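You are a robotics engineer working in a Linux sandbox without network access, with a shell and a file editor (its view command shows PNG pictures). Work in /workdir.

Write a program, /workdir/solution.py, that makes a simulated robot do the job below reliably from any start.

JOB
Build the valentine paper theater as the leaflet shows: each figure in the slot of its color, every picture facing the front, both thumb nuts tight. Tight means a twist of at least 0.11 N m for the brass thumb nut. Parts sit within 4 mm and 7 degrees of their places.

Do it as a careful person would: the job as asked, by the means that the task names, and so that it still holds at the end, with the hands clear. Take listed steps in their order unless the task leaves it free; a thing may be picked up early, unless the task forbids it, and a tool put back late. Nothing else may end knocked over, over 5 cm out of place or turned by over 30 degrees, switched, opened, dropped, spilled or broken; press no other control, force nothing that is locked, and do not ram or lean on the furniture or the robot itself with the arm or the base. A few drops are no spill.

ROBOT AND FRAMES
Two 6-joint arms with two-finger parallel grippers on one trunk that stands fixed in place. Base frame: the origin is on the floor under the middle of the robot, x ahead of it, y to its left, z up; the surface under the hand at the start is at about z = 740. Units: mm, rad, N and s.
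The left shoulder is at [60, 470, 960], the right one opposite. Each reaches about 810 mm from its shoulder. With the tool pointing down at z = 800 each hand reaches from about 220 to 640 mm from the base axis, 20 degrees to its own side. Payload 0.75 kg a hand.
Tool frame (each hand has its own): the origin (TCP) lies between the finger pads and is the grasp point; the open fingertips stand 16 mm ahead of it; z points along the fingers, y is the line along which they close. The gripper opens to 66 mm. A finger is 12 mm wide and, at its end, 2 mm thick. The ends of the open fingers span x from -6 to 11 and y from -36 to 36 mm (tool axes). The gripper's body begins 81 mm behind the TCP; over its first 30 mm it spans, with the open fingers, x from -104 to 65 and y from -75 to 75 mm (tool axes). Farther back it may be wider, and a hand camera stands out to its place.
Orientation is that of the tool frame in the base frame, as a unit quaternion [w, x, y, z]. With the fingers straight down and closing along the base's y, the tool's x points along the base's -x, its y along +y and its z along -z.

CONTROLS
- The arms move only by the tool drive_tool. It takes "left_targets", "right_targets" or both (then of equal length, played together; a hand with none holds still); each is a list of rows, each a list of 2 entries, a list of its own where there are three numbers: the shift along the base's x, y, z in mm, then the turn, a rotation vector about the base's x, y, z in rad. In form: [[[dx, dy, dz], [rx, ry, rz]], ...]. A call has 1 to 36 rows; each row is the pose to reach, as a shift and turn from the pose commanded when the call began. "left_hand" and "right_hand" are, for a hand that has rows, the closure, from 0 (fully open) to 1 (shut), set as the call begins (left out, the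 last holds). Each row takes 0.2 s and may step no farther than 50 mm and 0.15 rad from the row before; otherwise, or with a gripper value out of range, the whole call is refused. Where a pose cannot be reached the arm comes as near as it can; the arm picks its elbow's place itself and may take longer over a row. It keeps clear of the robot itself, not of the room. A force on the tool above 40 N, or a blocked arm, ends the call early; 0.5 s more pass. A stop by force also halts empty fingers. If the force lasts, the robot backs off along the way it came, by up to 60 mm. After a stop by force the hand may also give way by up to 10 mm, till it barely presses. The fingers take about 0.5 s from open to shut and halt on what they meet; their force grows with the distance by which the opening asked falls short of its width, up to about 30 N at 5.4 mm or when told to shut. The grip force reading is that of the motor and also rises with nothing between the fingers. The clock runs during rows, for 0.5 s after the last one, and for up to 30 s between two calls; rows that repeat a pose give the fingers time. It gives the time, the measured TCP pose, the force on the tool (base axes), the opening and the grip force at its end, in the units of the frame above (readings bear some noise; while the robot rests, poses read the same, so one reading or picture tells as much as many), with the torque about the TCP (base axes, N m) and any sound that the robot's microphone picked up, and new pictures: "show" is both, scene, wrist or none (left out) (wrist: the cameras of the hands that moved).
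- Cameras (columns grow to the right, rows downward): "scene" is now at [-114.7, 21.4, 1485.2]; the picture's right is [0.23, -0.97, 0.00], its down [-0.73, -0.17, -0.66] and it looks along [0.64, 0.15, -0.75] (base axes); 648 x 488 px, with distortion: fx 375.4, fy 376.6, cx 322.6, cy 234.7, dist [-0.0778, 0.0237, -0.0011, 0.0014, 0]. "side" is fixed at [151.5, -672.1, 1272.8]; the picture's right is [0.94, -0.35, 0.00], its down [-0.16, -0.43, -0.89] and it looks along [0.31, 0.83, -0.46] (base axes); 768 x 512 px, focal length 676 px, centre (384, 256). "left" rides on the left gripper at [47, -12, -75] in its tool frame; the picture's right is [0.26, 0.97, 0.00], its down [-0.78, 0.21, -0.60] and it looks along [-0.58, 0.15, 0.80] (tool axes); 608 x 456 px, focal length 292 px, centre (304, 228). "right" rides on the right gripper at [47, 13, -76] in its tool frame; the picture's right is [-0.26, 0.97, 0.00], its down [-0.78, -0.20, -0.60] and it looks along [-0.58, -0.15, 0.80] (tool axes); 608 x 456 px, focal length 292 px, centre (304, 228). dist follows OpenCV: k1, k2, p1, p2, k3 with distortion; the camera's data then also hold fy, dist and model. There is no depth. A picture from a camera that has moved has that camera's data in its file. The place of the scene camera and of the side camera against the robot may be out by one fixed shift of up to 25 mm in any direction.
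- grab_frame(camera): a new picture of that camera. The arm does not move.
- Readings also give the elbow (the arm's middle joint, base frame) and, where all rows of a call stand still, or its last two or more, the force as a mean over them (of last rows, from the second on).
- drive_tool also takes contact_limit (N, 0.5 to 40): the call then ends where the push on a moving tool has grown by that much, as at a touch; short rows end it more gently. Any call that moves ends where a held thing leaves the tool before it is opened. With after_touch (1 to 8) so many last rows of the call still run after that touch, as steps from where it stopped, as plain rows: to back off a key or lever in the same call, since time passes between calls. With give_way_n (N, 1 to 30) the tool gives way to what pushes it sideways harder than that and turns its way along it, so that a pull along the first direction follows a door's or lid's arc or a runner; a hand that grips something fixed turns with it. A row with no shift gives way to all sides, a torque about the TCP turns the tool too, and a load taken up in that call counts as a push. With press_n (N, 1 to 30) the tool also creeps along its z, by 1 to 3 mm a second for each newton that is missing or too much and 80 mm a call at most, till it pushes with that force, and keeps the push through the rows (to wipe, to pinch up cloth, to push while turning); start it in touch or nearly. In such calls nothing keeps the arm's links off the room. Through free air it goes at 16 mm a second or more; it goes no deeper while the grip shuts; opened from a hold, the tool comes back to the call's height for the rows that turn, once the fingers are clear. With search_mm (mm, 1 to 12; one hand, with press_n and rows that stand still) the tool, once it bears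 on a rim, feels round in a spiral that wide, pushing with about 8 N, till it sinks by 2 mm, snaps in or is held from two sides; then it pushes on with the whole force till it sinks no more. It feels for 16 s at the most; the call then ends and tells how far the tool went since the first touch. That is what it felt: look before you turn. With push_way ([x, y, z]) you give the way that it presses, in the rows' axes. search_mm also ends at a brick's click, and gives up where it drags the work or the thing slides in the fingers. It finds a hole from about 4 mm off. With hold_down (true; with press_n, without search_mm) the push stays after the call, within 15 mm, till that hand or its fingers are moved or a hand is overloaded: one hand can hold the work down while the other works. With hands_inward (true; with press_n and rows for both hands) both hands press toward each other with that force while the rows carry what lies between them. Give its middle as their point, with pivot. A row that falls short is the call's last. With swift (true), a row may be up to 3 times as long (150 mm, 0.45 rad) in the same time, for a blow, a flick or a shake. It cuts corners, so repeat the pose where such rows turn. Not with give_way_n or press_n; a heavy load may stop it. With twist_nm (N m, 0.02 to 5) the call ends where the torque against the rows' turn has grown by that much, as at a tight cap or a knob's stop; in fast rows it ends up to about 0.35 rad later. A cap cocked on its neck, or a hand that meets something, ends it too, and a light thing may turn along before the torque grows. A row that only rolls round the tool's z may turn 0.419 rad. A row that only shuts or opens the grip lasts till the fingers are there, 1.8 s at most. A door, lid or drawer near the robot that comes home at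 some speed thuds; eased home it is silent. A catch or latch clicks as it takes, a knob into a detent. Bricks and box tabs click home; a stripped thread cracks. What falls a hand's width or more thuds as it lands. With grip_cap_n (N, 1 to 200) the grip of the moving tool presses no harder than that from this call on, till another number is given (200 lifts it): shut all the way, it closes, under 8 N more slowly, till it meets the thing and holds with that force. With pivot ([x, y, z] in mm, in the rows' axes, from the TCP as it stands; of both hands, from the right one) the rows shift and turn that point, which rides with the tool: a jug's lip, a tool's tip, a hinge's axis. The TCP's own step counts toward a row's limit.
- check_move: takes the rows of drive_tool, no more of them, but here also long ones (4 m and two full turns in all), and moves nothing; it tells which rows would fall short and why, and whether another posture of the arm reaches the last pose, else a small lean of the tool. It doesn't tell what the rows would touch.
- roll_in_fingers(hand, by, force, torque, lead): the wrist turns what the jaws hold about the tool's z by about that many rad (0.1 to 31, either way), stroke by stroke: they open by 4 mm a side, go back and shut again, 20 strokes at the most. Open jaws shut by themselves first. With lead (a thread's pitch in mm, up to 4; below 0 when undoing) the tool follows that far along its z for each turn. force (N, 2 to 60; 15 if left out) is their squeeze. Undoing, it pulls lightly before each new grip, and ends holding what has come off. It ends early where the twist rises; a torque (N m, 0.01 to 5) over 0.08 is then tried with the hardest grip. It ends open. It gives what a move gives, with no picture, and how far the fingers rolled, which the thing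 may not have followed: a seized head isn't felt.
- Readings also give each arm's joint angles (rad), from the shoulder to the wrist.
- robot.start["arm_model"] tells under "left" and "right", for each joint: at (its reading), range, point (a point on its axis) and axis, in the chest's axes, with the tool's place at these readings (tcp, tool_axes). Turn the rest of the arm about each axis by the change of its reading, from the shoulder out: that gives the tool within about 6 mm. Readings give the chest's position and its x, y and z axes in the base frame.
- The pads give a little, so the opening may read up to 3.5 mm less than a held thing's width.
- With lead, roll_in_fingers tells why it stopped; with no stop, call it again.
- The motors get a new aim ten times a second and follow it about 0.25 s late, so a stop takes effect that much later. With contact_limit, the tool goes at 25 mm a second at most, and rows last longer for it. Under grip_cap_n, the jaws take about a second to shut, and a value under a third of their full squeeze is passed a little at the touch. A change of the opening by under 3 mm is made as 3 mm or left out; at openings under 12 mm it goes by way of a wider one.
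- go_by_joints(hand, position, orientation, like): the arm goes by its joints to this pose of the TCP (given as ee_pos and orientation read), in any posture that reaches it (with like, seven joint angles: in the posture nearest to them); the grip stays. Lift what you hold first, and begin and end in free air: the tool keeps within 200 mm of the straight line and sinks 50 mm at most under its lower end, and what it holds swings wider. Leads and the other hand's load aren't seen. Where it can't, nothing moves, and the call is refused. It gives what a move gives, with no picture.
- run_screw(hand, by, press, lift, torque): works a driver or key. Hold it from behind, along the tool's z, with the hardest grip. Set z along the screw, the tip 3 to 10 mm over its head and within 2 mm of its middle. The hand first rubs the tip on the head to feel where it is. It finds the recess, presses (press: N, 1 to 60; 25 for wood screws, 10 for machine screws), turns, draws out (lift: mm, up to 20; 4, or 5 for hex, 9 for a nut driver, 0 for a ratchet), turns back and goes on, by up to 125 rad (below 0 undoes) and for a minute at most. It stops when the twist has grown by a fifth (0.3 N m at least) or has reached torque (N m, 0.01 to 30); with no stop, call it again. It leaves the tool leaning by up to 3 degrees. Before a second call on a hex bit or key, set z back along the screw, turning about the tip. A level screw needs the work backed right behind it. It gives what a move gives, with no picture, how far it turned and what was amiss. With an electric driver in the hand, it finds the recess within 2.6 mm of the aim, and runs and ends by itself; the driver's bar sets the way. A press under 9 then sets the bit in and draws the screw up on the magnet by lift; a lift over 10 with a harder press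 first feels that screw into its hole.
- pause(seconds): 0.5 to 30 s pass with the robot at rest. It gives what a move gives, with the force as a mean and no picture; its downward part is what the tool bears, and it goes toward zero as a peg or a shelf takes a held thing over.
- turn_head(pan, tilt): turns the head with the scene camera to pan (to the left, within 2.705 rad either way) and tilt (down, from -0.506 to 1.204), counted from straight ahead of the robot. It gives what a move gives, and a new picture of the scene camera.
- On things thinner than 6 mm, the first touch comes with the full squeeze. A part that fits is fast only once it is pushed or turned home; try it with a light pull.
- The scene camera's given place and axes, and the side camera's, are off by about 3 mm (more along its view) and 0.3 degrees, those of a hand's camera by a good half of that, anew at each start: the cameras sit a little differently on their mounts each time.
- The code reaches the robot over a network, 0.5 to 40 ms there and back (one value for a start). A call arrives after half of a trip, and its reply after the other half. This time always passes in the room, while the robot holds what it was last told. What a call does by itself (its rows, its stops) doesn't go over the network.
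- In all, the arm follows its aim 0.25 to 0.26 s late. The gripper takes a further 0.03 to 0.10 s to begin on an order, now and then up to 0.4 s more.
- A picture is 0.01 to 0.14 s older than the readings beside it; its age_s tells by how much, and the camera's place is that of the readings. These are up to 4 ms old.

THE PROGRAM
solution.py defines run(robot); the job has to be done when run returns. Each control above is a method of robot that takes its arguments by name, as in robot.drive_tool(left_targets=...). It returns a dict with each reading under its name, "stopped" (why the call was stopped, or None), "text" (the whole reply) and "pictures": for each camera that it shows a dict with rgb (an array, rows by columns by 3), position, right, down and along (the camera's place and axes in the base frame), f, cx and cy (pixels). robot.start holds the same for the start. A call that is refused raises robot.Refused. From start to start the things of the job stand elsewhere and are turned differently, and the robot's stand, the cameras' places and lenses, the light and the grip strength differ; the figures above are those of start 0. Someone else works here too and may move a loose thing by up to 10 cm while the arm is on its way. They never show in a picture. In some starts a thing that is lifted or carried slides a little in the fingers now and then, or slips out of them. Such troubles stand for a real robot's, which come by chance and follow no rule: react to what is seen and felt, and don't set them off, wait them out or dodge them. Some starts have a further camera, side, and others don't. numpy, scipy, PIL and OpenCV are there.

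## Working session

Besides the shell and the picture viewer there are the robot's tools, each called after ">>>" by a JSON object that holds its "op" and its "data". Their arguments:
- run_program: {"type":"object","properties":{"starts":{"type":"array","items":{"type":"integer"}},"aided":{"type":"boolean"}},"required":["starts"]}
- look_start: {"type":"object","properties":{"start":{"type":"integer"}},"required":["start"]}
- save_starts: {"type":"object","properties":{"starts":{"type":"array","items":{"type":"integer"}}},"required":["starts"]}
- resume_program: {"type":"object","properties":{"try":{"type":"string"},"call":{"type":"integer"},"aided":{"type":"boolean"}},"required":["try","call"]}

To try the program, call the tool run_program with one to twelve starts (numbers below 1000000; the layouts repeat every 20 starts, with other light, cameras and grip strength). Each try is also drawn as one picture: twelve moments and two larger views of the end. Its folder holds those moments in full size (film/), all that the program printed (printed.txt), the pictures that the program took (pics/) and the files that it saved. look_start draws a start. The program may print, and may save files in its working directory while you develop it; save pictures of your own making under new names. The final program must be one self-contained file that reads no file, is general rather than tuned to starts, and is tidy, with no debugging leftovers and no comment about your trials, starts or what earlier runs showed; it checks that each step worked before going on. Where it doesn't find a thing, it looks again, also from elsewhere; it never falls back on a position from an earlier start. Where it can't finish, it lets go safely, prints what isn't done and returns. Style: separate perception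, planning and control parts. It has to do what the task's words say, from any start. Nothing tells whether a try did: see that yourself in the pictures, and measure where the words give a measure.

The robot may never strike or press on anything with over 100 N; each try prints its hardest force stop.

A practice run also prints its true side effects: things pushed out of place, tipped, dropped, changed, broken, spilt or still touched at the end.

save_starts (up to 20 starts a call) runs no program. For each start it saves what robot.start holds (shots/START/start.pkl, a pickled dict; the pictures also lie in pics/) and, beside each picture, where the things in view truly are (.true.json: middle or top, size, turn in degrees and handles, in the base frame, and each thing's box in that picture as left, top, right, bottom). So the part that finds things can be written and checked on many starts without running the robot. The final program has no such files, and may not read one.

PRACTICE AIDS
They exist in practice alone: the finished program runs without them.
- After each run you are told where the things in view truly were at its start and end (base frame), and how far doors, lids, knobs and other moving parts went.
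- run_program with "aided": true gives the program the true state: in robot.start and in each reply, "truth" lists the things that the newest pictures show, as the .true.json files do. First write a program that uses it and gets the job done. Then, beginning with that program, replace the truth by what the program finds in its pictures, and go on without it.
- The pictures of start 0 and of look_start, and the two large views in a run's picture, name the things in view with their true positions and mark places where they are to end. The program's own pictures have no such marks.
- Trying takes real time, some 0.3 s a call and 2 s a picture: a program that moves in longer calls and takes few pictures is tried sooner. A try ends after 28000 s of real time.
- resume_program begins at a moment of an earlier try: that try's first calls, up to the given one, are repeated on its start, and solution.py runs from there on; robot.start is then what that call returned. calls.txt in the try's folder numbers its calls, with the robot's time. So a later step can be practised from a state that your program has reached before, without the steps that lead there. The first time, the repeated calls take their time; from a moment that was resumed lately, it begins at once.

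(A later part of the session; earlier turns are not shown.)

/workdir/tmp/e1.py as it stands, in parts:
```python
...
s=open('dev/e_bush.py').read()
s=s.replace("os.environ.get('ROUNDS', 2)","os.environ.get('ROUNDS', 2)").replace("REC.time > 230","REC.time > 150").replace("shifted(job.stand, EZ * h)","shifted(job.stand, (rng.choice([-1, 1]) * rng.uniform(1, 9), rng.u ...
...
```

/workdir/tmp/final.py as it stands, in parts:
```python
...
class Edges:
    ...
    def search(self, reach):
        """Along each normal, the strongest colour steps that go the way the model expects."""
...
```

View /workdir/tmp/o.png

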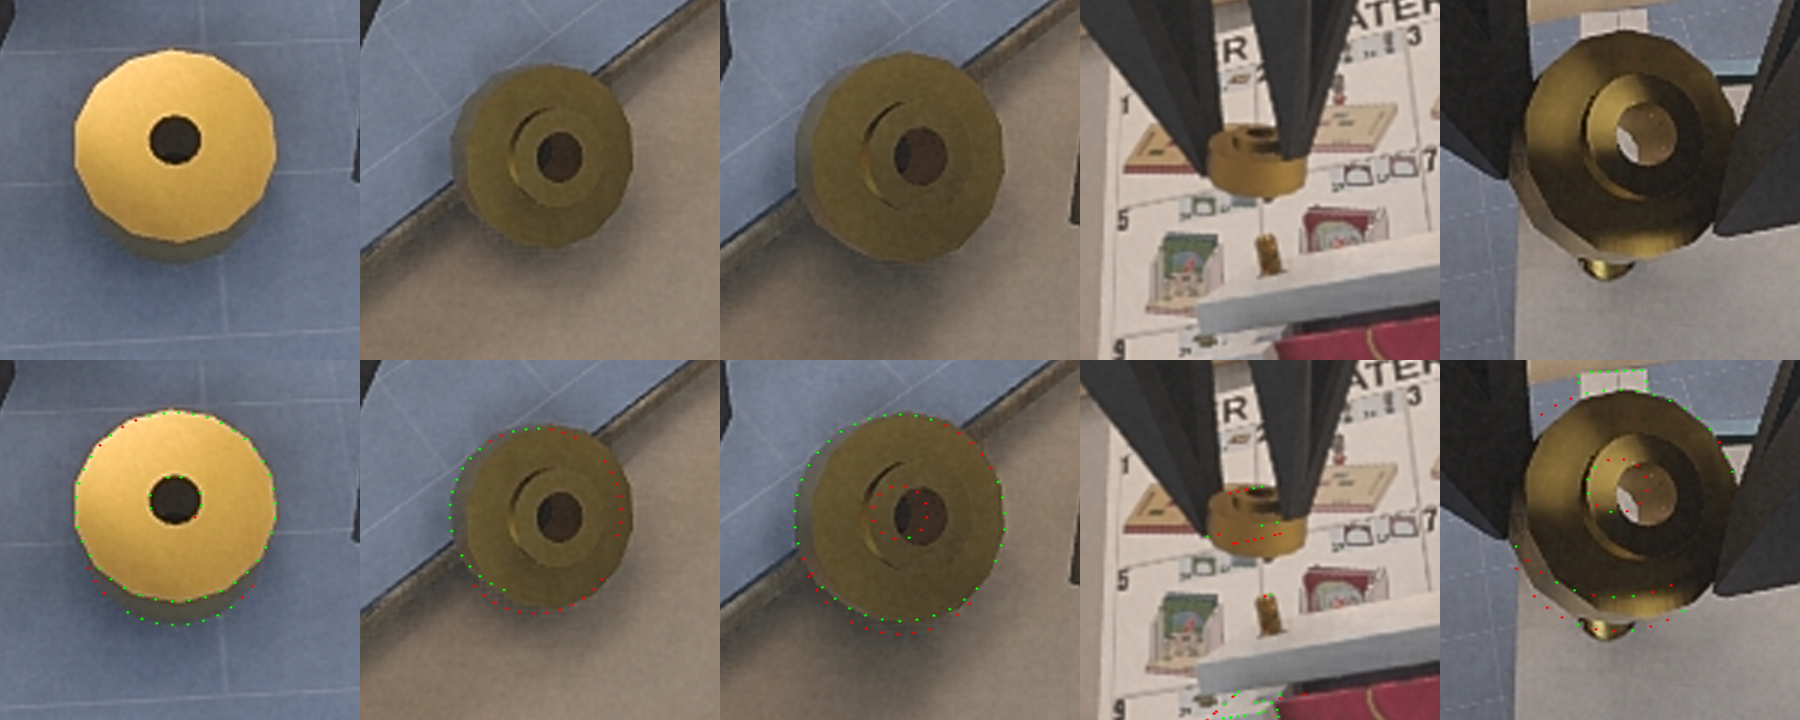

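```bash
cd /workdir; cat src/d_vision.py src/e_belief.py; cat dev/replay.py
```

```text
# ============================================================================
# Perception: drawing the model into a camera and fitting it to the edges seen
# ============================================================================

OPPONENT = np.array([[0.25, 0.25, 0.25], [0.7, 0.0, -0.7], [-0.45, 0.9, -0.45]], np.float32)


def given_pose(picture):
    axes = np.array([picture["right"], picture["down"], picture["along"]], float).T
    return pose(picture["position"], turn(turn_vector(axes)))


class View:
    """A picture without lens distortion, and the pose believed for its camera."""

    def __init__(self, picture, camera):
        self.camera, self.pose = camera, camera.pose
        self.f, self.centre = float(picture["f"]), np.array([picture["cx"], picture["cy"]], float) - 0.5
        rgb = np.ascontiguousarray(picture["rgb"])
        if picture.get("dist") is not None:
            lens = np.array([[self.f, 0, self.centre[0]], [0, picture.get("fy", self.f), self.centre[1]], [0, 0, 1]])
            plain = lens.copy()
            plain[1, 1] = self.f
            rgb = cv2.undistort(rgb, lens, np.array(picture["dist"], float), None, plain)
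        self.rgb = rgb
        self.height, self.width = rgb.shape[:2]
        self.channels = cv2.GaussianBlur(rgb.astype(np.float32) @ OPPONENT.T, (0, 0), 0.6)
        self.robot = self.robot_mask()

    def robot_mask(self):
        """The large, nearly black areas: fingers and arms."""
        smooth = cv2.blur(self.rgb, (3, 3)).astype(np.float32)
        bright = smooth.max(2)
        limit = 0.4 * np.percentile(bright, 90)
        dark = (bright < limit) & (smooth[..., 0] - smooth[..., 2] < 0.2 * limit)
        dark = cv2.morphologyEx(dark.astype(np.uint8), cv2.MORPH_OPEN, np.ones((7, 7), np.uint8))
        return cv2.dilate(dark, np.ones((7, 7), np.uint8)) > 0

    def pixels(self, in_camera):
        return self.f * in_camera[..., :2] / np.maximum(in_camera[..., 2:], 1e-3) + self.centre

    def project(self, points):  # dev
        return self.pixels(apply(inverse(self.pose), points))  # dev
  # dev
    def inside(self, pixels, margin=2):
        return ((pixels >= margin) & (pixels < np.array([self.width, self.height]) - 1 - margin)).all(-1)


def look_up(image, pixels):
    index = np.rint(pixels).astype(int)
    return image[np.clip(index[..., 1], 0, image.shape[0] - 1), np.clip(index[..., 0], 0, image.shape[1] - 1)]


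def interpolate(image, pixels):
    pixels = pixels.astype(np.float32)
    return cv2.remap(image, pixels[..., 0], pixels[..., 1], cv2.INTER_CUBIC, borderMode=cv2.BORDER_REPLICATE)


def clip_near(corners, near=8.0):
    kept = []
    for a, b in zip(corners, np.roll(corners, -1, 0)):
        if a[2] >= near:
            kept.append(a)
        if (a[2] >= near) != (b[2] >= near):
            kept.append(a + (b - a) * (near - a[2]) / (b[2] - a[2]))
    return np.array(kept)


class Drawing:
    """The bodies as a camera would see them: at each pixel the number of a face, and its colour."""

    def __init__(self, view, bodies):
        size = np.array([view.width, view.height])
        self.nearness = np.zeros((view.height, view.width), np.float32)
        self.face = np.zeros((view.height, view.width), np.int32)
        self.first = {}
        colours = [np.array([[130.0, 118.0, 110.0]])]
        to_camera = inverse(view.pose)
        for body in bodies:
            shape, frame = body.shape, to_camera @ body.pose
            self.first[body] = first = sum(len(c) for c in colours)
            upward = shape.normals @ body.pose[2, :3]
            colours.append(shape.colours * (0.68 + 0.32 * upward[:, None]))
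            corners, normals = apply(frame, shape.corners), shape.normals @ frame[:3, :3].T
            offsets = (normals * corners[shape.starts[:-1]]).sum(1)
            for k in np.flatnonzero(offsets < -1e-3):
                own = corners[shape.starts[k]:shape.starts[k + 1]]
                if own[:, 2].min() < 8:
                    own = clip_near(own)
                    if len(own) < 3:
                        continue
                outline = view.pixels(own)
                low = np.clip(np.floor(outline.min(0)), 0, size).astype(int)
                high = np.clip(np.ceil(outline.max(0)) + 1, 0, size).astype(int)
                if (high <= low).any():
                    continue
                mask = np.zeros((high - low)[::-1], np.uint8)
                cv2.fillPoly(mask, [np.rint((outline - low) * 16).astype(np.int32)], 1, shift=4)
                plane = normals[k] / offsets[k]
                across, down = ((np.arange(low[i], high[i], dtype=np.float32) - view.centre[i]) / view.f
                                for i in (0, 1))
                near = np.minimum(plane[0] * across + (plane[1] * down + plane[2])[:, None], 1 / own[:, 2].min())
                near *= 1 + 0.002 * shape.faces[k][3]
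                window = np.s_[low[1]:high[1], low[0]:high[0]]
                front = (mask > 0) & (near > self.nearness[window])
                self.nearness[window][front] = near[front]
                self.face[window][front] = first + k
        self.colours = np.concatenate(colours)
        for body in bodies:
            if body.shape.shiny:
                self.take_colours(view, body)

    def take_colours(self, view, body):
        """Brass may look dark olive or nearly white, so its faces take the picture's colour unless that is blue."""
        own = (self.face >= self.first[body]) & (self.face < self.first[body] + len(body.shape.faces)) & ~view.robot
        faces, rgb = self.face[own], view.rgb[own]
        for face in np.flatnonzero(np.bincount(faces) > 5):
            colour = np.median(rgb[faces == face], 0)
            if colour[1] > colour[2]:
                self.colours[face] = colour


class Edges:
    """The visible outline points of some bodies, each with the image edges found near it."""

    CANDIDATES = 4

    def __init__(self, view, drawing, bodies, spacing=3.0):
        self.view = view
        found = [self.visible(drawing, body, spacing) for body in bodies]
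        self.body = np.concatenate([np.full(len(f[0]), k) for k, f in enumerate(found)])
        self.index, self.point, self.pixel, self.normal, self.contrast = (np.concatenate(part) for part in zip(*found))
        self.offset, self.strength = np.zeros((2, len(self.pixel), self.CANDIDATES))

    def visible(self, drawing, body, spacing):
        view, samples = self.view, body.shape.samples
        frame = inverse(view.pose) @ body.pose
        points = apply(frame, samples[:, :3])
        pixel = view.pixels(points)
        index = np.flatnonzero((points[:, 2] > 15) & view.inside(pixel, 4))
        samples, points, pixel = samples[index], points[index], pixel[index]
        inward, tangent = (view.pixels(points + 0.1 * samples[:, k:k + 3] @ frame[:3, :3].T) - pixel for k in (3, 6))
        normal = unit(np.c_[-tangent[:, 1], tangent[:, 0]])
        normal *= -np.sign((normal * inward).sum(1, keepdims=True))
        inner, outer = pixel - 1.3 * normal, pixel + 1.6 * normal
        own, other = look_up(drawing.face, inner), look_up(drawing.face, outer)
        contrast = (drawing.colours[other] - drawing.colours[own]) @ OPPONENT.T
        keep = ((own == drawing.first[body] + samples[:, 9]) & (np.linalg.norm(contrast, axis=1) > 14)
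                & (look_up(drawing.nearness, outer) * points[:, 2] < 1.06) & ~look_up(view.robot, pixel))
        keep = np.flatnonzero(keep)
        cells = np.floor(pixel[keep] / spacing).astype(int) @ [1, 4096]
        keep = keep[np.unique(cells, return_index=True)[1]]
        return index[keep], apply(body.pose, samples[keep, :3]), pixel[keep], normal[keep], contrast[keep]

    def search(self, reach):
        """Along each normal, the strongest colour steps that go the way the model expects."""
        along = np.arange(-np.ceil(reach) - 2, reach + 2.6, 0.5)
        line = self.pixel[:, None] + along[None, :, None] * self.normal[:, None]
        sideways = np.c_[-self.normal[:, 1], self.normal[:, 0]][:, None]
        profile = sum(interpolate(self.view.channels, line + s * sideways) for s in (-1, 0, 1)) / 3
        slope = (profile[:, 2:] - profile[:, :-2])
        size = np.linalg.norm(self.contrast, axis=1)[:, None]
        response = np.einsum("nsc,nc->ns", slope, self.contrast) / size
        match = np.clip(response / (np.linalg.norm(slope, axis=2) + 1e-6), 0, 1)
        usable = self.view.inside(line[:, 1:-1]) & ~look_up(self.view.robot, line[:, 1:-1])
        before, here, after = response[:, :-2], response[:, 1:-1], response[:, 2:]
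        peak = (here > before) & (here >= after) & (here > 2.0) & usable[:, 1:-1]
        strength = np.where(peak, np.clip(here / (0.17 * size + 2), 0, 1) ** 2 * match[:, 1:-1] ** 3, 0)
        offset = along[2:-2] + 0.25 * (before - after) / np.minimum(before - 2 * here + after, -1e-6)
        best = np.argsort(-strength, 1)[:, :self.CANDIDATES]
        self.strength = np.take_along_axis(strength, best, 1)
        self.offset = np.where(self.strength > 0, np.take_along_axis(offset, best, 1), 0)

    def slopes(self):
        """For each point, the pixels that it moves along its normal for each unit of a small motion in the world."""
        points = apply(inverse(self.view.pose), self.point)
        depth = points[:, 2:]
        gradient = np.c_[self.normal, -(self.normal * points[:, :2]).sum(1, keepdims=True) / depth]
        gradient = (gradient * self.view.f / depth) @ self.view.pose[:3, :3].T
        return np.c_[gradient, np.cross(self.point, gradient)]

    def best_guess(self, slopes, reach, count=3000):
        """Of many random values of the unknowns, the one that brings the most points onto image edges."""
        rng = np.random.default_rng(0)
        some = rng.permutation(len(slopes))[:300]
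        size, ways = np.linalg.eigh(slopes[some].T @ slopes[some])
        ways = ways.T[size > 0.25 * len(some)]
        effect = (slopes[some] @ ways.T).astype(np.float32)
        offset, strength = self.offset[some].astype(np.float32), self.strength[some].astype(np.float32)
        values = np.zeros(len(ways))
        for shrink in (1.1, 0.4, 0.15):
            width = max(1.5, reach * shrink / 6)
            scatter = shrink * rng.normal(size=(count, len(ways))) * (np.arange(count) > 0)[:, None]
            trials = (values + scatter).astype(np.float32)
            moved = trials @ effect.T
            score = np.zeros_like(moved)
            for k in range(self.CANDIDATES):
                np.maximum(score, strength[:, k] / (1 + ((offset[:, k] - moved) / width) ** 2), out=score)
            values = trials[np.argmax(score.sum(1) - 0.3 * (trials ** 2).sum(1))]
        return values @ ways, width

    def solve(self, slopes, centre, reach, guess):
        """The likeliest unknowns (a priori normal about `centre`), their information and each point's agreement."""
        values, width = self.best_guess(slopes, reach) if guess else (np.zeros(len(centre)), max(reach / 3, 0.8))
        for width in np.r_[np.geomspace(width, 0.7, 6), 0.7, 0.7]:
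            miss = self.offset - (slopes @ values)[:, None]
            share = self.strength * np.exp(-0.5 * (miss / width) ** 2)
            share /= share.sum(1, keepdims=True) + 0.08
            weight = share / (1.4 * width) ** 2
            information = slopes.T @ (slopes * weight.sum(1, keepdims=True)) + np.eye(len(values))
            values = values + np.linalg.solve(information, slopes.T @ (weight * miss).sum(1) + centre - values)
        return values, information, share.sum(1)


# ============================================================================
# Perception: one Kalman filter over the poses of all things and the arms' errors
# ============================================================================

class Belief:
    MODEL_ERROR = np.array([0.12, 0.12, 0.12, 0.0015, 0.0015, 0.0015])

    def __init__(self):
        self.members = []
        self.covariance = np.zeros((0, 0))

    def join(self, member, spread):
        size = len(self.covariance)
        self.members.append(member)
        self.covariance = np.pad(self.covariance, (0, len(spread)))
        self.covariance[size:, size:] = np.diag(np.square(spread))
        return slice(size, size + len(spread))

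    def transform(self, place, rows):
        """Replace the errors at `place` by these combinations of all errors."""
        self.covariance[place] = rows @ self.covariance
        self.covariance[:, place] = self.covariance @ rows.T

    def snapshot(self):
        return self.covariance.copy(), [member.state.copy() for member in self.members]

    def restore(self, snapshot):
        self.covariance = snapshot[0].copy()
        for member, state in zip(self.members, snapshot[1]):
            member.state = state.copy()

    def fit(self, view, bodies, drawn):
        """Correct the belief by the outlines of `bodies` in a picture that shows `drawn`.

        Returns for each body the number of its outline points in view and the part of them that agree.
        """
        variance, axes = np.linalg.eigh(self.covariance)
        root = axes[:, variance > 1e-12] * np.sqrt(variance[variance > 1e-12])
        count = root.shape[1]
        applied, reach, rounds = np.zeros(count), None, 0
        while reach is None or reach > 3 or rounds < 2:
            view.pose = view.camera.pose
            edges = Edges(view, Drawing(view, drawn), bodies)
            if len(edges.pixel) < 8:
                return {body: (0, 0.0) for body in bodies}
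            moves, camera = edges.slopes(), view.camera.motions()
            slopes = np.zeros((len(moves), count + 6 * len(bodies)))
            for k, body in enumerate(bodies):
                own = edges.body == k
                slopes[own, :count] = moves[own] @ ((body.motions() - camera) @ root)
                slopes[own, count + 6 * k:count + 6 * k + 6] = moves[own] @ adjoint(body.pose) * self.MODEL_ERROR
            if reach is None:
                reach = np.clip(3 * np.percentile(np.linalg.norm(slopes, axis=1), 90), 3, 70)
            else:
                reach = max(3, reach / 3.5)
            edges.search(reach)
            values, information, agrees = edges.solve(slopes, np.r_[-applied, np.zeros(6 * len(bodies))], reach,
                                                      guess=rounds == 0 and reach > 4)
            change = root @ values[:count]
            for member in self.members:
                member.correct(change[member.place])
            applied += values[:count]
            rounds += 1
        view.pose = view.camera.pose
        self.covariance = root @ np.linalg.inv(information)[:count, :count] @ root.T
        self.last = edges, agrees, applied  # dev
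        counts, sums = (np.bincount(edges.body, weights, len(bodies)) for weights in (None, agrees))
        return dict(zip(bodies, zip(counts, sums / np.maximum(counts, 1))))


def agreement(seen):
    """Of all the outline points that a fit reports, the part that agrees with the picture."""
    return sum(count * share for count, share in seen.values()) / (sum(count for count, _ in seen.values()) + 5)


def six_spreads(shift, degrees):
    return np.r_[np.broadcast_to(shift, 3), np.broadcast_to(degrees, 3) * DEG]


class Body:
    """A rigid thing whose pose is kept relative to what carries it."""

    def __init__(self, belief, name, shape, local, parent=None, shift=0.0, degrees=0.0):
        self.belief, self.name, self.shape, self.parent = belief, name, shape, parent
        self.state = np.array(local, float)
        self.place = belief.join(self, six_spreads(shift, degrees))

    @property
    def pose(self):
        return self.state if self.parent is None else self.parent.pose @ self.state

    def motions(self):
        """Its motion in the world for each unit of each error in the belief."""
        result = np.zeros((6, len(self.belief.covariance))) if self.parent is None else self.parent.motions()
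        result[:, self.place] += adjoint(self.pose)
        return result

    def correct(self, change):
        self.state = self.state @ step(change)

    def put(self, parent, local, shift, degrees):
        """Forget where it was and believe it to be at this place."""
        self.parent, self.state = parent, np.array(local, float)
        self.belief.transform(self.place, np.zeros((6, len(self.belief.covariance))))
        self.loosen(shift, degrees)

    def rename(self, like):
        """Take one of its turns that look the same for its pose."""
        self.belief.transform(self.place, adjoint(inverse(like)) @ np.eye(len(self.belief.covariance))[self.place])
        self.state = self.state @ like

    def rides_on(self, other):
        return self is other or isinstance(self.parent, Body) and self.parent.rides_on(other)

    def loosen(self, shift, degrees, frame=None):
        """It may have moved by about this much along and about the axes of `frame`, or its own."""
        root = (np.eye(6) if frame is None else adjoint(inverse(self.pose) @ frame)) * six_spreads(shift, degrees)
        self.belief.covariance[self.place, self.place] += root @ root.T


"""python dev/replay.py RUN [solution]: replay a run's logged replies through a solution, in the run's folder"""
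import sys,os,glob,pickle,cv2,runpy,time
d=glob.glob(f'/workdir/runs/{sys.argv[1]}*')[0]; sol=sys.argv[2] if len(sys.argv)>2 else d+'/solution.py'
L=[]; f=open(d+'/log.stream','rb')
try:
    while 1: L.append(pickle.load(f))
except EOFError: pass
for n,kw,r in L:
    for p in (r.get('pictures') or {}).values(): p['rgb']=cv2.imdecode(p['rgb'],cv2.IMREAD_UNCHANGED)
class End(BaseException): pass
class Fake:
    class Refused(Exception): pass
    def __init__(s): s.start=L[0][2]; s.k=0
    def __getattr__(s,name):
        def call(**kw):
            s.k+=1
            if s.k>=len(L): raise End('end of log')
            if L[s.k][0]!=name: raise End(f'diverged at {s.k}: {name} vs {L[s.k][0]}')
            return L[s.k][2]
        return call
os.makedirs('/workdir/tmp/replay',exist_ok=True); os.chdir('/workdir/tmp/replay')
g=runpy.run_path(sol)
t=time.time()
try: g['run'](Fake())
except End as e: print(e)
print('cpu',time.time()-t)
```

```bash
cd /workdir; python3 - <<'E'
import glob,re,numpy as np
from collections import defaultdict
S=defaultdict(list); A=[]; H=defaultdict(list)
num=lambda s:[float(x) for x in s.split()]
for f in sorted(glob.glob('runs/02[3-9]*/out.txt')+glob.glob('runs/030*/out.txt')):
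    job=None; first=False
    for l in open(f):
        m=re.search(r' JOB (.*) (left|right) [\d.]+ tilt',l)
        if m: job=m[1]; n=0
        if ' measure ' in l and job:
            g=re.findall(r'\[([^\]]*)\]',l); n+=1
            kind=job.split()[-1] if job.split()[-1] in('wall','nut','flat','roof','bush') else 'card'
            if n==2: S[kind].append((round(np.linalg.norm(num(g[1])[:3]),1),f[5:18].replace('_start','/').split('/out')[0],num(g[1])))
            if n<=2: H[kind].append((num(g[3])[1],num(g[4])[1]))
        if ' approach ' in l and 'nut' in l: A.append(num(re.findall(r'\[([^\]]*)\]',l)[0])[1])
for k,v in S.items():
    v.sort(reverse=True); print(k,len(v),'>3:',sum(x[0]>3 for x in v)); [print('   ',*x) for x in v[:5] if x[0]>3]
    print('  agreement pct 2,10,50',np.percentile(H[k],[2,10,50],axis=0).round(2).tolist())
print(len(A),np.sort(A)[:25],np.median(A))
E
sed -n '/JOB lamb/,/TROUBLE/p' runs/030_start1007/out.txt | grep "peck" | cut -c1-100; grep -h "held thing left" runs/02[3-9]*/out.txt runs/030*/out.txt | grep -c TROUBLE
```

```text
card 244 >3: 5
    10.0 026/214/ [-6.5, 0.0, 7.6, -0.0, -7.1, -0.0]
    8.3 026/219/ [-3.5, 0.0, 7.5, -0.1, -6.4, -0.1]
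    8.2 023/117/ [-8.2, 0.1, 0.1, 0.1, -0.0, -0.2]
    3.1 026/206/ [1.5, -0.1, 2.7, -0.7, 0.7, -0.2]
    3.1 025/109/ [-1.5, -0.1, 2.7, -0.1, -2.5, 0.2]
  agreement pct 2,10,50 [[0.49, 0.48], [0.54, 0.55], [0.66, 0.66]]
wall 96 >3: 5
    6.7 030/1010 [4.3, -0.1, 5.1, -0.0, -1.0, 0.2]
    4.0 029/430/ [-2.8, 0.1, -2.9, 0.2, -0.3, -0.1]
    3.9 026/204/ [-1.8, -0.2, -3.4, -0.5, -0.4, 0.2]
    3.1 026/214/ [1.4, -0.0, 2.8, 0.1, -0.6, 0.0]
    3.1 025/100/ [-0.9, -0.2, -3.0, -0.5, -0.6, 0.3]
  agreement pct 2,10,50 [[0.7, 0.37], [0.77, 0.43], [0.81, 0.52]]
flat 180 >3: 12
    13.5 029/426/ [-8.3, -0.1, 10.6, -0.2, -2.2, 0.1]
    11.2 030/1006 [9.0, -0.0, 6.6, -0.2, 0.8, -0.3]
    10.0 029/401/ [-6.9, 0.1, 7.3, -0.1, 0.4, 0.1]
    9.2 026/210/ [-8.8, 0.1, 2.7, -0.1, -7.0, -0.1]
    6.9 029/417/ [4.8, -0.0, -4.9, -0.1, -0.8, 0.1]
  agreement pct 2,10,50 [[0.29, 0.49], [0.35, 0.54], [0.73, 0.67]]
roof 47 >3: 3
    4.9 030/1009 [0.3, -0.1, 4.9, -1.1, 0.3, -0.3]
    4.4 026/217/ [3.1, 0.1, 3.1, -0.0, 2.3, -0.1]
    4.1 026/216/ [1.5, -0.1, 3.8, -0.3, 2.6, -0.1]
  agreement pct 2,10,50 [[0.65, 0.59], [0.75, 0.61], [0.81, 0.72]]
nut 91 >3: 5
    4.1 026/217/ [1.1, -0.0, 3.9, -0.1, -0.1, 0.0]
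    4.1 025/118/ [-2.4, 0.2, 3.3, -0.1, -4.0, -0.0]
    3.4 025/100/ [-1.5, 0.2, 3.1, 0.0, -4.1, -0.0]
    3.1 026/217/ [2.3, 0.0, 2.1, 0.1, 0.0, -0.0]
    3.1 025/112/ [-0.7, -0.3, 3.0, 0.3, -4.4, 0.0]
  agreement pct 2,10,50 [[0.34, 0.57], [0.47, 0.62], [0.68, 0.82]]
bush 41 >3: 1
    3.6 029/426/ [3.6, 0.1, 0.3, -0.3, 0.8, -0.5]
  agreement pct 2,10,50 [[0.0, 0.66], [0.0, 0.68], [0.32, 0.72]]
197 [0.   0.   0.   0.44 0.48 0.48 0.5  0.5  0.51 0.56 0.57 0.59 0.6  0.61
 0.61 0.62 0.62 0.64 0.64 0.65 0.65 0.68 0.68 0.68 0.68] 0.84
110     peck [-0. -0.] [ 2.07 -0.31 -0.11] [-8.6  7.5  2.7]
114     peck [-0. -0.] [ 0.77 -1.06  0.02] [-0.4  1.9  2.3]
115     peck [-0.15  0.15] [-1.02 -2.    1.61] [ 0.5 -0.3  3.4]
118     peck [-0.15  0.15] [1.29 1.94 0.39] [ 1.7 -1.4  1.9]
120     peck [-0.15  0.15] [ 0.13  0.31 -0.11] [-1.1  0.2  1.5]
123     peck [ 0.15 -0.  ] [-1.24  1.1  -0.42] [-5.8  5.   1.7]
124     peck [ 0.3 -0. ] [ 1.71  0.76 -0.1 ] [-1.7  2.1  2. ]
128     peck [ 0.3 -0. ] [-0.3  -0.43  2.59] [ 1.2 -1.2  2.1]
129     peck [0.6 0.3] [-0.57  2.02 -0.  ] [-3.8  4.4  3.8]
132     peck [0.6 0.3] [0.47 1.2  0.21] [-5.2  4.5  2.9]
134     peck [0.75 0.45] [1.25 0.95 0.19] [ 2.6 -1.8  1.8]
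137     peck [-1.05 -0.45] [-1.82 -2.14 -0.  ] [ 3.8 -1.8  4.8]
138     peck [ 0.9 -0. ] [2.99 0.78 1.02] [ 0.2 -1.   2.4]
141     peck [ 0.9  -0.15] [ 0.31 -0.84  1.72] [ 1.9 -0.7  2.1]
142     peck [-1.2 -0.3] [-1.75 -0.68  0.6 ] [-0.3  0.5  1.8]
145     peck [0.9 0.3] [2.62 0.97 1.58] [ 1.4 -2.   2.6]
146     peck [0.6  0.45] [-0.95 -0.3   0.42] [-0.4  1.   1.1]
149     peck [0.9 0.3] [1.49 0.99 0.05] [-7.8  5.7  2.7]
16
```

```bash
cd /workdir; ls; wc -l src/*.py; cat src/k_skills.py
```

```text
__pycache__
bak
dev
pics
runs
shots
solution.py
src
start0
tmp
   103 src/a_math.py
    88 src/b_shape.py
   181 src/c_kit.py
   216 src/d_vision.py
   120 src/e_belief.py
   128 src/f_arm.py
   236 src/g_world.py
   170 src/h_plan.py
   478 src/i_jobs.py
   165 src/j_hand.py
   381 src/k_skills.py
   281 src/l_run.py
  2547 total


# ============================================================================
# Control: taking a part, setting it in, screwing a nut down, pulling the stage
# ============================================================================

class SlotSearch:
    """Where a slot is likeliest to be against where it is seen, given the spots at which a part did not go in."""

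    def __init__(self):
        self.spots = np.stack(np.meshgrid(*[np.arange(-3, 3.1, 0.15)] * 2, indexing="ij"), -1)
        self.weight = np.exp(-(self.spots ** 2).sum(-1) / 1.5) + 0.03

    def missed_at(self, spot):
        self.weight *= 1 - 0.75 * np.exp(-((self.spots - spot) ** 2).sum(-1) / 0.9)

    def best(self):
        return self.spots.reshape(-1, 2)[np.argmax(cv2.GaussianBlur(self.weight, (0, 0), 4))]


def shows(body, looks, least=0.25):
    """Whether one of these looks found the body where it is believed to be. Shiny things match more by chance."""
    return max(agreement({body: seen[body]}) for seen in looks) > max(least, 0.34 * body.shape.shiny)


class Handling:
    """One part on its way from where it lies to its seat."""

    PRESS = 4.5

    def __init__(self, crew, job, grip):
        self.world, self.planner = crew.world, crew.planner
        self.job, self.grip, self.part, self.arm = job, grip, job.part, grip.arm
        self.hand, self.watcher = crew.hands[grip.arm], crew.hands[crew.world.other(grip.arm)]
        self.offset, self.origin, self.taken_at, self.width = np.zeros(3), job.part.pose, grip.arm.pose, job.shut

    @property
    def pads(self):
        return self.arm.pose @ pose(PAD)

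    def take(self, like=0.0, skew=0):
        """Grip the part, in one of its like turns and so many degrees askew, and lift it clear."""
        part, hand, job = self.part, self.hand, self.job
        part.rename(pose(rotation=turn(EZ * like)))
        local = askew(self.grip.tool, skew)
        doubt = Doubt(part, (5, 5, 2), (4, 4, 5)) if job.turns > 1 else Doubt(part, (1, 3, 3) if job.lies() else 1, 3)
        over_ground = pose(EZ * 4 * self.grip.lying)
        self.watcher.park()
        hand.order_opening(job.open)
        hand.travel(part.pose @ local @ pose(-EZ * APPROACH))
        for gap in (APPROACH / 2, 0):
            seen = hand.look(doubt)
            say('  approach', part.name, np.round(seen[part], 2), agreement(seen))  # dev
            if not shows(part, [seen], 0.35 if job.turns > 1 else 0.2):
                if job.may_lie:
                    self.world.lose(part)
                raise Trouble("the %s is not where it was seen" % part.name)
            hand.glide(over_ground @ part.pose @ local @ pose(-EZ * gap), pace=8, free=gap > 0)
        hand.settle(over_ground @ part.pose @ local)
        if self.grip.lying:
            hand.glide(shifted(hand.aim, -EZ * 4.5), pace=2)
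        hand.open_to(0)
        say('  closed', self.arm.opening, six(inverse(local) @ inverse(part.pose) @ self.arm.pose), self.arm.force)  # dev
        if not self.holds(slack=16 * abs(skew) * DEG):
            hand.open_to(job.open)
            raise Trouble("the fingers did not get the " + part.name)
        self.origin, self.taken_at = part.pose, self.arm.pose
        self.lie_in_pads()
        for rise in (25, 12, 12):
            if self.arm.pose[2, 3] < self.taken_at[2, 3] + 18:
                hand.glide(shifted(hand.aim, EZ * rise), pace=6)
                say('  lifted', (self.arm.pose - self.taken_at)[:3, 3], self.arm.opening, self.arm.force)  # dev
        self.check_hold()

    def holds(self, slack=0.0):
        tolerance = 1 + self.width / 12
        return -tolerance < self.arm.opening - self.width < tolerance + slack

    def can_go_on(self, job):
        """Whether the part is in the fingers as this job needs it."""
        return self.part.parent is self.arm and self.width == job.shut and any(self.grip is one for one in job.grips)

    def check_hold(self):
        if self.job.may_lie and 0.65 * self.width < self.arm.opening < self.width - 1.5:
            self.width = self.arm.opening
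            self.world.find_rolled(self.hand.picture(), self.part, np.arccos(self.width / self.job.shut))
            raise Trouble("the %s has turned in the fingers" % self.part.name)
        if not self.holds():
            raise Trouble("the %s left the fingers" % self.part.name)

    def note_loss(self):
        """The part has left the fingers. Right over its seat or stand it may have dropped in, as a look will tell."""
        job, part = self.job, self.part
        if np.linalg.norm(self.error()[:2]) < 4:
            part.put(job.base, job.seat_on_base @ pose(EZ * job.thread), *job.play)
        elif job.turns == 1 and not job.may_lie and np.linalg.norm((self.arm.pose - self.taken_at)[:2, 3]) < 15:
            part.put(None, self.origin, 0.5, 1.5)
        else:
            self.world.lose(part)

    def lie_in_pads(self):
        """The pads turn the part into their plane; in that plane it stays where they met it."""
        planned = inverse(self.grip.tool @ pose(PAD))
        off = as_six(inverse(self.pads) @ self.part.pose @ inverse(planned)) * (1, 0, 1, 0, 1, 0)
        self.part.put(self.arm, pose(PAD) @ step(off) @ planned, 0, 0)
        self.part.loosen((0.7, 0.15, 0.7), (0.4, 0.4 if self.grip.sweep else 1.2, 0.4), self.pads)

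    def tool_for(self, height, aside=(0, 0)):
        """The aim that puts the part this high over its seat."""
        return self.job.seat_pose() @ pose(np.r_[aside, height] + self.offset) @ inverse(self.part.state)

    def error(self):
        return (inverse(self.job.seat_pose()) @ self.part.pose)[:3, 3]

    def measure(self, unrest=1.0):
        """Look at the held part and the theater with both hands' cameras."""
        self.check_hold()
        stage, tilt = self.world.stage, 0 if self.grip.sweep else 1
        self.part.loosen(unrest * np.array((0.25, 0.05, 0.25)), unrest * tilt * np.array((0.1, 0.7, 0.1)), self.pads)
        stage.loosen((0.4, 0.4, 0), (0, 0, 0.3))
        turning = 6 if self.job.may_lie else 6 * tilt * EY
        doubts = Doubt(stage, (4, 4, 0), (0, 0, 3)), Doubt(self.part, (3, 0, 3), turning, self.pads)
        looks = [hand.look(*doubts) for hand in (self.watcher, self.hand)]
        theater = [agreement({body: seen[body] for body in seen if body.rides_on(stage)}) for seen in looks]
        say('  measure', six(inverse(self.job.seat_pose()) @ self.part.pose), 'grip', six(self.part.state @ self.grip.tool), 'F', self.arm.force, *[np.round(s[self.part], 2) for s in looks], *theater)  # dev
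        if max(theater) < 0.3:
            raise Trouble("the stage is not where it was seen")

    def bring(self):
        """Carry the part over its seat, and set the other hand to watch."""
        job, world = self.job, self.world
        self.offset = np.zeros(3)
        self.hand.travel(self.tool_for(job.depth + HOVER))
        self.check_hold()
        seated = self.tool_for(0)
        tools = [shifted(seated, EZ * height) for height in (0, job.depth / 2, job.depth + HOVER)]
        tools.append(seated @ pose(-EZ * APPROACH))
        busy = np.concatenate([arm_points(self.arm, tool, job.loose) for tool in tools])
        screen = arm_points(self.arm, self.tool_for(job.depth + 3), job.shut)
        mouth = apply(job.seat_pose(), (0, 0, job.depth + 4))
        self.watcher.watch(mouth, world.stage.pose[:3, :3] @ job.facing, busy, screen)
        self.measure(2)

    def lower(self, goal, aim, aside):
        """Lower the part to this height over its seat, unless something holds it up."""
        while self.error()[2] > goal and self.error()[2] - aim < self.PRESS and aim > goal - self.PRESS:
            inside = self.job.depth - self.error()[2]
            aim -= np.clip(min(inside, aim - goal + 2), 2.5, 25)
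            self.hand.glide(self.tool_for(aim, aside), pace=4)
            if inside > 15:
                self.offset[:2] -= 0.5 * (self.error()[:2] - aside)
            say('     lower', aim, self.error(), self.arm.force)  # dev
        return aim

    def insert(self):
        """Dip the part at its slot until it goes in, and push it home."""
        job, hand, search = self.job, self.hand, SlotSearch()
        hand.glide(self.tool_for(job.depth + 5), pace=4, free=True)
        self.measure()
        self.offset -= 0.6 * (self.error() - EZ * (job.depth + 5))
        for attempt in range(18):
            aside, aim = search.best(), job.depth - 3.5
            way_up = [shifted(hand.aim, EZ * (job.depth + 9 - self.error()[2])), self.tool_for(job.depth + 4, aside)]
            hand.glide(*way_up[:2 * attempt], self.tool_for(aim, aside), pace=3)
            say('    peck', aside, self.error() - EZ * job.depth, self.arm.force)  # dev
            if self.error()[2] < job.depth - 0.8 or attempt % 3 == 0:
                aim = self.lower(job.depth - 2.5, aim, aside)
            if self.error()[2] < job.depth - 2.5:
                goal = max(job.thread, self.planner.fit(job, self.grip)[1]) + 0.3
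                self.lower(goal, aim, aside)
                self.measure()
                if self.error()[2] < goal + (2.5 if job.thread else 4.5):
                    return
                say('    NOT HOME')  # dev
            elif attempt % 2 == 0 or job.drop:
                self.measure()
            search.missed_at(self.error()[:2])
            self.offset[:2] -= 0.5 * (self.error()[:2] - aside)
        raise Trouble("the %s does not go in" % self.part.name)

    def let_go(self):
        """Open the fingers, draw them back, and check that the part sits."""
        job, hand, part = self.job, self.hand, self.part
        pressed = self.arm.pose[2, 3] - hand.aim[2, 3] + self.offset[2]
        if pressed > 2:
            hand.glide(shifted(hand.aim, EZ * min(pressed - 1, self.PRESS)))
        hand.open_to(job.loose)
        part.put(job.base, job.seat_on_base, *job.play)
        self.world.stage.loosen((0.7, 0.7, 0), (0, 0, 0.5))
        hand.back_off()
        doubts = Doubt(self.world.stage, (4, 4, 0), (0, 0, 3)), job.doubt()
        looks = [one.look(*doubts) for one in (self.watcher, hand)]
        say('  left', six(inverse(job.seat_pose()) @ part.pose), *[np.round(s[part], 2) for s in looks], 'stage', six(self.world.stage.pose))  # dev
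        if not (job.sits() and shows(part, looks)):
            raise Trouble("the %s does not sit at its place" % part.name)

    def put_down(self, place):
        """Set the part down off the stage."""
        hand, over = self.hand, shifted(place, EZ * 20)
        self.watcher.park()
        hand.travel(over @ inverse(self.part.state))
        self.check_hold()
        hand.look()
        hand.glide(shifted(over, -EZ * 6) @ inverse(self.part.state), pace=4)
        hand.settle(shifted(over, -EZ * 6) @ inverse(self.part.state), 0.8)
        hand.glide(shifted(hand.aim, -EZ * 15.5), pace=4)
        hand.open_to(self.job.open)
        self.part.put(None, place, (2, 2, 0.3), (0.3, 0.3, 2))
        hand.back_off()
        hand.look(Doubt(self.part, (5, 5, 2), 4))
        say('  put down', six(self.part.pose))  # dev


class Screwing:
    """Turns a nut down its stud, stroke by stroke, until the twist of two strokes on end shows that it is tight."""

    PITCH, SEATING, TIGHT, MOST_TURNS = 1.0, 0.08, 0.2, 12

    def __init__(self, handling):
        self.world, self.job, self.grip, self.hand = handling.world, handling.job, handling.grip, handling.hand
        self.arm, self.nut, self.watcher = self.hand.arm, handling.part, handling.watcher
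        self.angle, self.turns, self.running = 0.0, 0.0, [0.07]
        self.height = self.job.thread if self.nut.parent is self.arm else handling.error()[2]

    def tool_at(self, angle):
        return self.job.seat_pose() @ pose(EZ * 1.5, turn(EZ * angle)) @ self.grip.tool

    def stroke(self, near_seat):
        """Grip and turn clockwise to the sweep's end, in short strides near the seat. Tells whether it got tight."""
        hand, start, end = self.hand, self.angle, -self.grip.sweep
        held, axis, firm = hand.aim, self.job.seat_pose()[:3, 3], 0
        free_turn = (self.height - 0.5) / self.PITCH * 2 * np.pi
        trace = []  # dev
        hand.order_opening(0)
        while self.angle > end + DEG and firm < 2:
            stride = 7 * DEG if near_seat else max(18 * DEG, free_turn - (start - self.angle))
            stride = min(stride, self.angle - end)
            angles = np.linspace(self.angle, self.angle - stride, int(stride / (33 * DEG)) + 2)[1:]
            press = 3 if near_seat else 1
            tools = [shifted(turned(held, EZ * (angle - start), axis), -EZ * press) for angle in angles]
            hand.glide(*tools, pace=35, wait=2 * (self.angle == start))
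            self.angle -= stride
            if abs(self.arm.opening - self.job.shut) > 3:
                raise Trouble("the fingers did not get the " + self.nut.name)
            twist = self.arm.twist / self.arm.pose[2, 2]
            extra = twist - np.median(self.running[-20:])
            trace.append((twist, *(inverse(held) @ turned(self.arm.pose, EZ * (start - self.angle), axis) @ pose(PAD))[:3, 3] - PAD))  # dev
            firm = firm + 1 if extra > self.TIGHT else 0
            near_seat = near_seat or extra > self.SEATING and free_turn < 2 * np.pi
            if extra < self.SEATING:
                self.running.append(twist)
        self.turns += (start - self.angle) / (2 * np.pi)
        self.height = max(0.0, self.height - self.PITCH * (start - self.angle) / (2 * np.pi))
        say('    stroke', self.turns, 'height', self.height, np.array(trace)[:, 0], 'off', np.abs(np.array(trace)[:, 1:]).max(0).round(1), self.arm.opening, self.arm.force)  # dev
        return firm > 0

    def release(self, twisted):
        """A hard twist may have turned the theater about the stud."""
        self.leave_on_stud()
        self.world.stage.loosen((1, 1, 0), (0, 0, 5 if twisted else 0.7), self.job.seat_pose())
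        if twisted:
            self.hand.open_to(self.job.loose)
            self.look()
        else:
            self.hand.order_opening(self.job.loose)

    def leave_on_stud(self):
        self.nut.put(self.job.base, self.job.seat_on_base @ pose(EZ * self.height), (0.2, 0.2, 0.7), 0)

    def look(self):
        seen = self.hand.look(Doubt(self.world.stage, (6, 6, 0), (0, 0, 10), self.job.seat_pose()))
        height = (inverse(self.job.seat_pose()) @ self.nut.pose)[2, 3]
        say('    nut', height, np.round(seen[self.nut], 2), agreement(seen), 'stage', six(self.world.stage.pose))  # dev
        if not shows(self.nut, [seen]):
            raise Trouble("the %s is not on its stud" % self.nut.name)
        self.height = min(self.height, height + 0.2)

    def sweep_back(self, looking):
        hand, sweep = self.hand, self.grip.sweep
        count = int((sweep + 4 * DEG - self.angle) / (33 * DEG)) + 2
        tools = [self.tool_at(angle) for angle in np.linspace(self.angle, sweep + 4 * DEG, count)[1:]]
        hand.glide(*tools, *[self.tool_at(sweep)] * (not looking), pace=35, wait=2)
        if looking:
            self.look()
            hand.glide(self.tool_at(sweep), pace=10, free=True)
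        hand.settle(self.tool_at(sweep), 1.5, 2)
        say('     back', (hand.aim - self.tool_at(sweep))[:3, 3], (self.arm.pose - self.tool_at(sweep))[:3, 3], (self.arm.joints - hand.aimed) * 1e3, hand.way)  # dev
        self.angle = sweep

    def come_back(self):
        """Bring the open hand round a nut that is on its stud already."""
        self.hand.order_opening(self.job.open)
        self.hand.travel(self.tool_at(0) @ pose(-EZ * APPROACH))
        self.look()
        self.hand.glide(self.tool_at(0), pace=8)
        self.hand.settle(self.tool_at(0))

    def run(self):
        self.watcher.park()
        if self.nut.parent is self.arm:
            self.leave_on_stud()
        else:
            self.come_back()
        tight, looked_at = False, -1.0
        while self.turns < self.MOST_TURNS:
            before, tight = tight, self.stroke(near_seat=tight)
            self.release(tight)
            if tight and before:
                return
            looking = self.turns > looked_at + 0.7
            looked_at = self.turns if looking else looked_at
            self.sweep_back(looking)
        raise Trouble("the %s does not get tight" % self.nut.name)


class Pulling:
    """Takes the stage by its rim or a wall and slides it over the mat."""

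    LEG = 32.0

    def __init__(self, crew, grip):
        self.crew, self.world, self.stage, self.grip = crew, crew.world, crew.world.stage, grip
        self.hand, by_rim = crew.hands[grip.arm], grip.tool[2, 3] < 15
        self.doubt, self.width = Doubt(self.stage, (5, 5, 0), (0, 0, 5)), 16 if by_rim else 21
        self.away = pose(EZ * APPROACH) @ grip.tool if by_rim else grip.tool @ pose(-EZ * APPROACH)

    def on_stage(self, tool):
        return inverse(self.stage.pose) @ tool

    def take_hold(self):
        hand, stage, near = self.hand, self.stage, between(self.grip.tool, self.away, 0.3)
        self.crew.hands[self.world.other(hand.arm)].park()
        hand.order_opening(self.width)
        hand.travel(stage.pose @ self.away)
        if not shows(stage, [hand.look(self.doubt)]):
            raise Trouble("the stage is not where it was seen")
        for _ in range(4):
            hand.glide(stage.pose @ near, pace=6)
            hand.look(self.doubt)
            hand.settle(stage.pose @ near, 0.8)
            hand.glide(shifted(hand.aim, (stage.pose @ self.grip.tool - hand.arm.pose)[:3, 3]), pace=4)
            say('  at handle', six(inverse(stage.pose @ self.grip.tool) @ hand.arm.pose), hand.arm.force)  # dev
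            if apart(self.on_stage(hand.arm.pose), self.grip.tool)[0] < 3:
                break
        hand.open_to(0)
        say('  gripped', hand.arm.opening)  # dev
        return abs(hand.arm.opening - 11) < 2.5

    def leg(self, goal):
        """Pull toward a pose near by, with the aim as far ahead as it has had to be so far, and see where that led."""
        hand, stage = self.hand, self.stage
        held, aim = self.on_stage(hand.arm.pose), self.on_stage(hand.aim)
        hand.glide(*[place @ aim for place in along([stage.pose, goal])[1:]], pace=7)
        self.world.slide_stage(hand.arm.pose @ inverse(held), hand.arm.pose[:3, 3])
        hand.look(self.doubt)
        say('  pulled', six(inverse(goal) @ stage.pose), 'lead', (hand.aim - hand.arm.pose)[:3, 3], 'slip', six(inverse(self.grip.tool) @ self.on_stage(hand.arm.pose)), hand.arm.force, hand.arm.opening)  # dev

    def strained(self):
        """Whether the stage hangs on something, or is working its way out of the fingers."""
        hand = self.hand
        slip, twist = apart(self.on_stage(hand.arm.pose), self.grip.tool)
        return np.linalg.norm((hand.aim - hand.arm.pose)[:2, 3]) > 16 or slip > 8 or twist > 13 * DEG

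    def run(self, way):
        hand, stage = self.hand, self.stage
        gripped = self.take_hold()
        goals = along([stage.pose] + way, self.LEG)[1:] + way[-1:] * 2
        while gripped and goals and not self.strained():
            goal = goals.pop(0)
            off = distance(stage.pose, goal)
            if off > 6:
                self.leg(between(stage.pose, goal, min(0.9, 1.3 * self.LEG / off)))
        hand.glide(pose(EZ * (hand.aim[2, 3] - hand.arm.pose[2, 3])) @ hand.arm.pose)
        hand.open_to(self.width + 4 * (self.width > 16))
        stage.loosen((1, 1, 0), (0, 0, 1))
        hand.glide(stage.pose @ self.away, pace=6)
        hand.look(self.doubt)
        self.crew.look_from_head(self.doubt)
        say('  stage at', six(stage.pose), 'trunk', six(self.world.trunk.pose))  # dev
        if not gripped:
            raise Trouble("the fingers did not get the stage")
```

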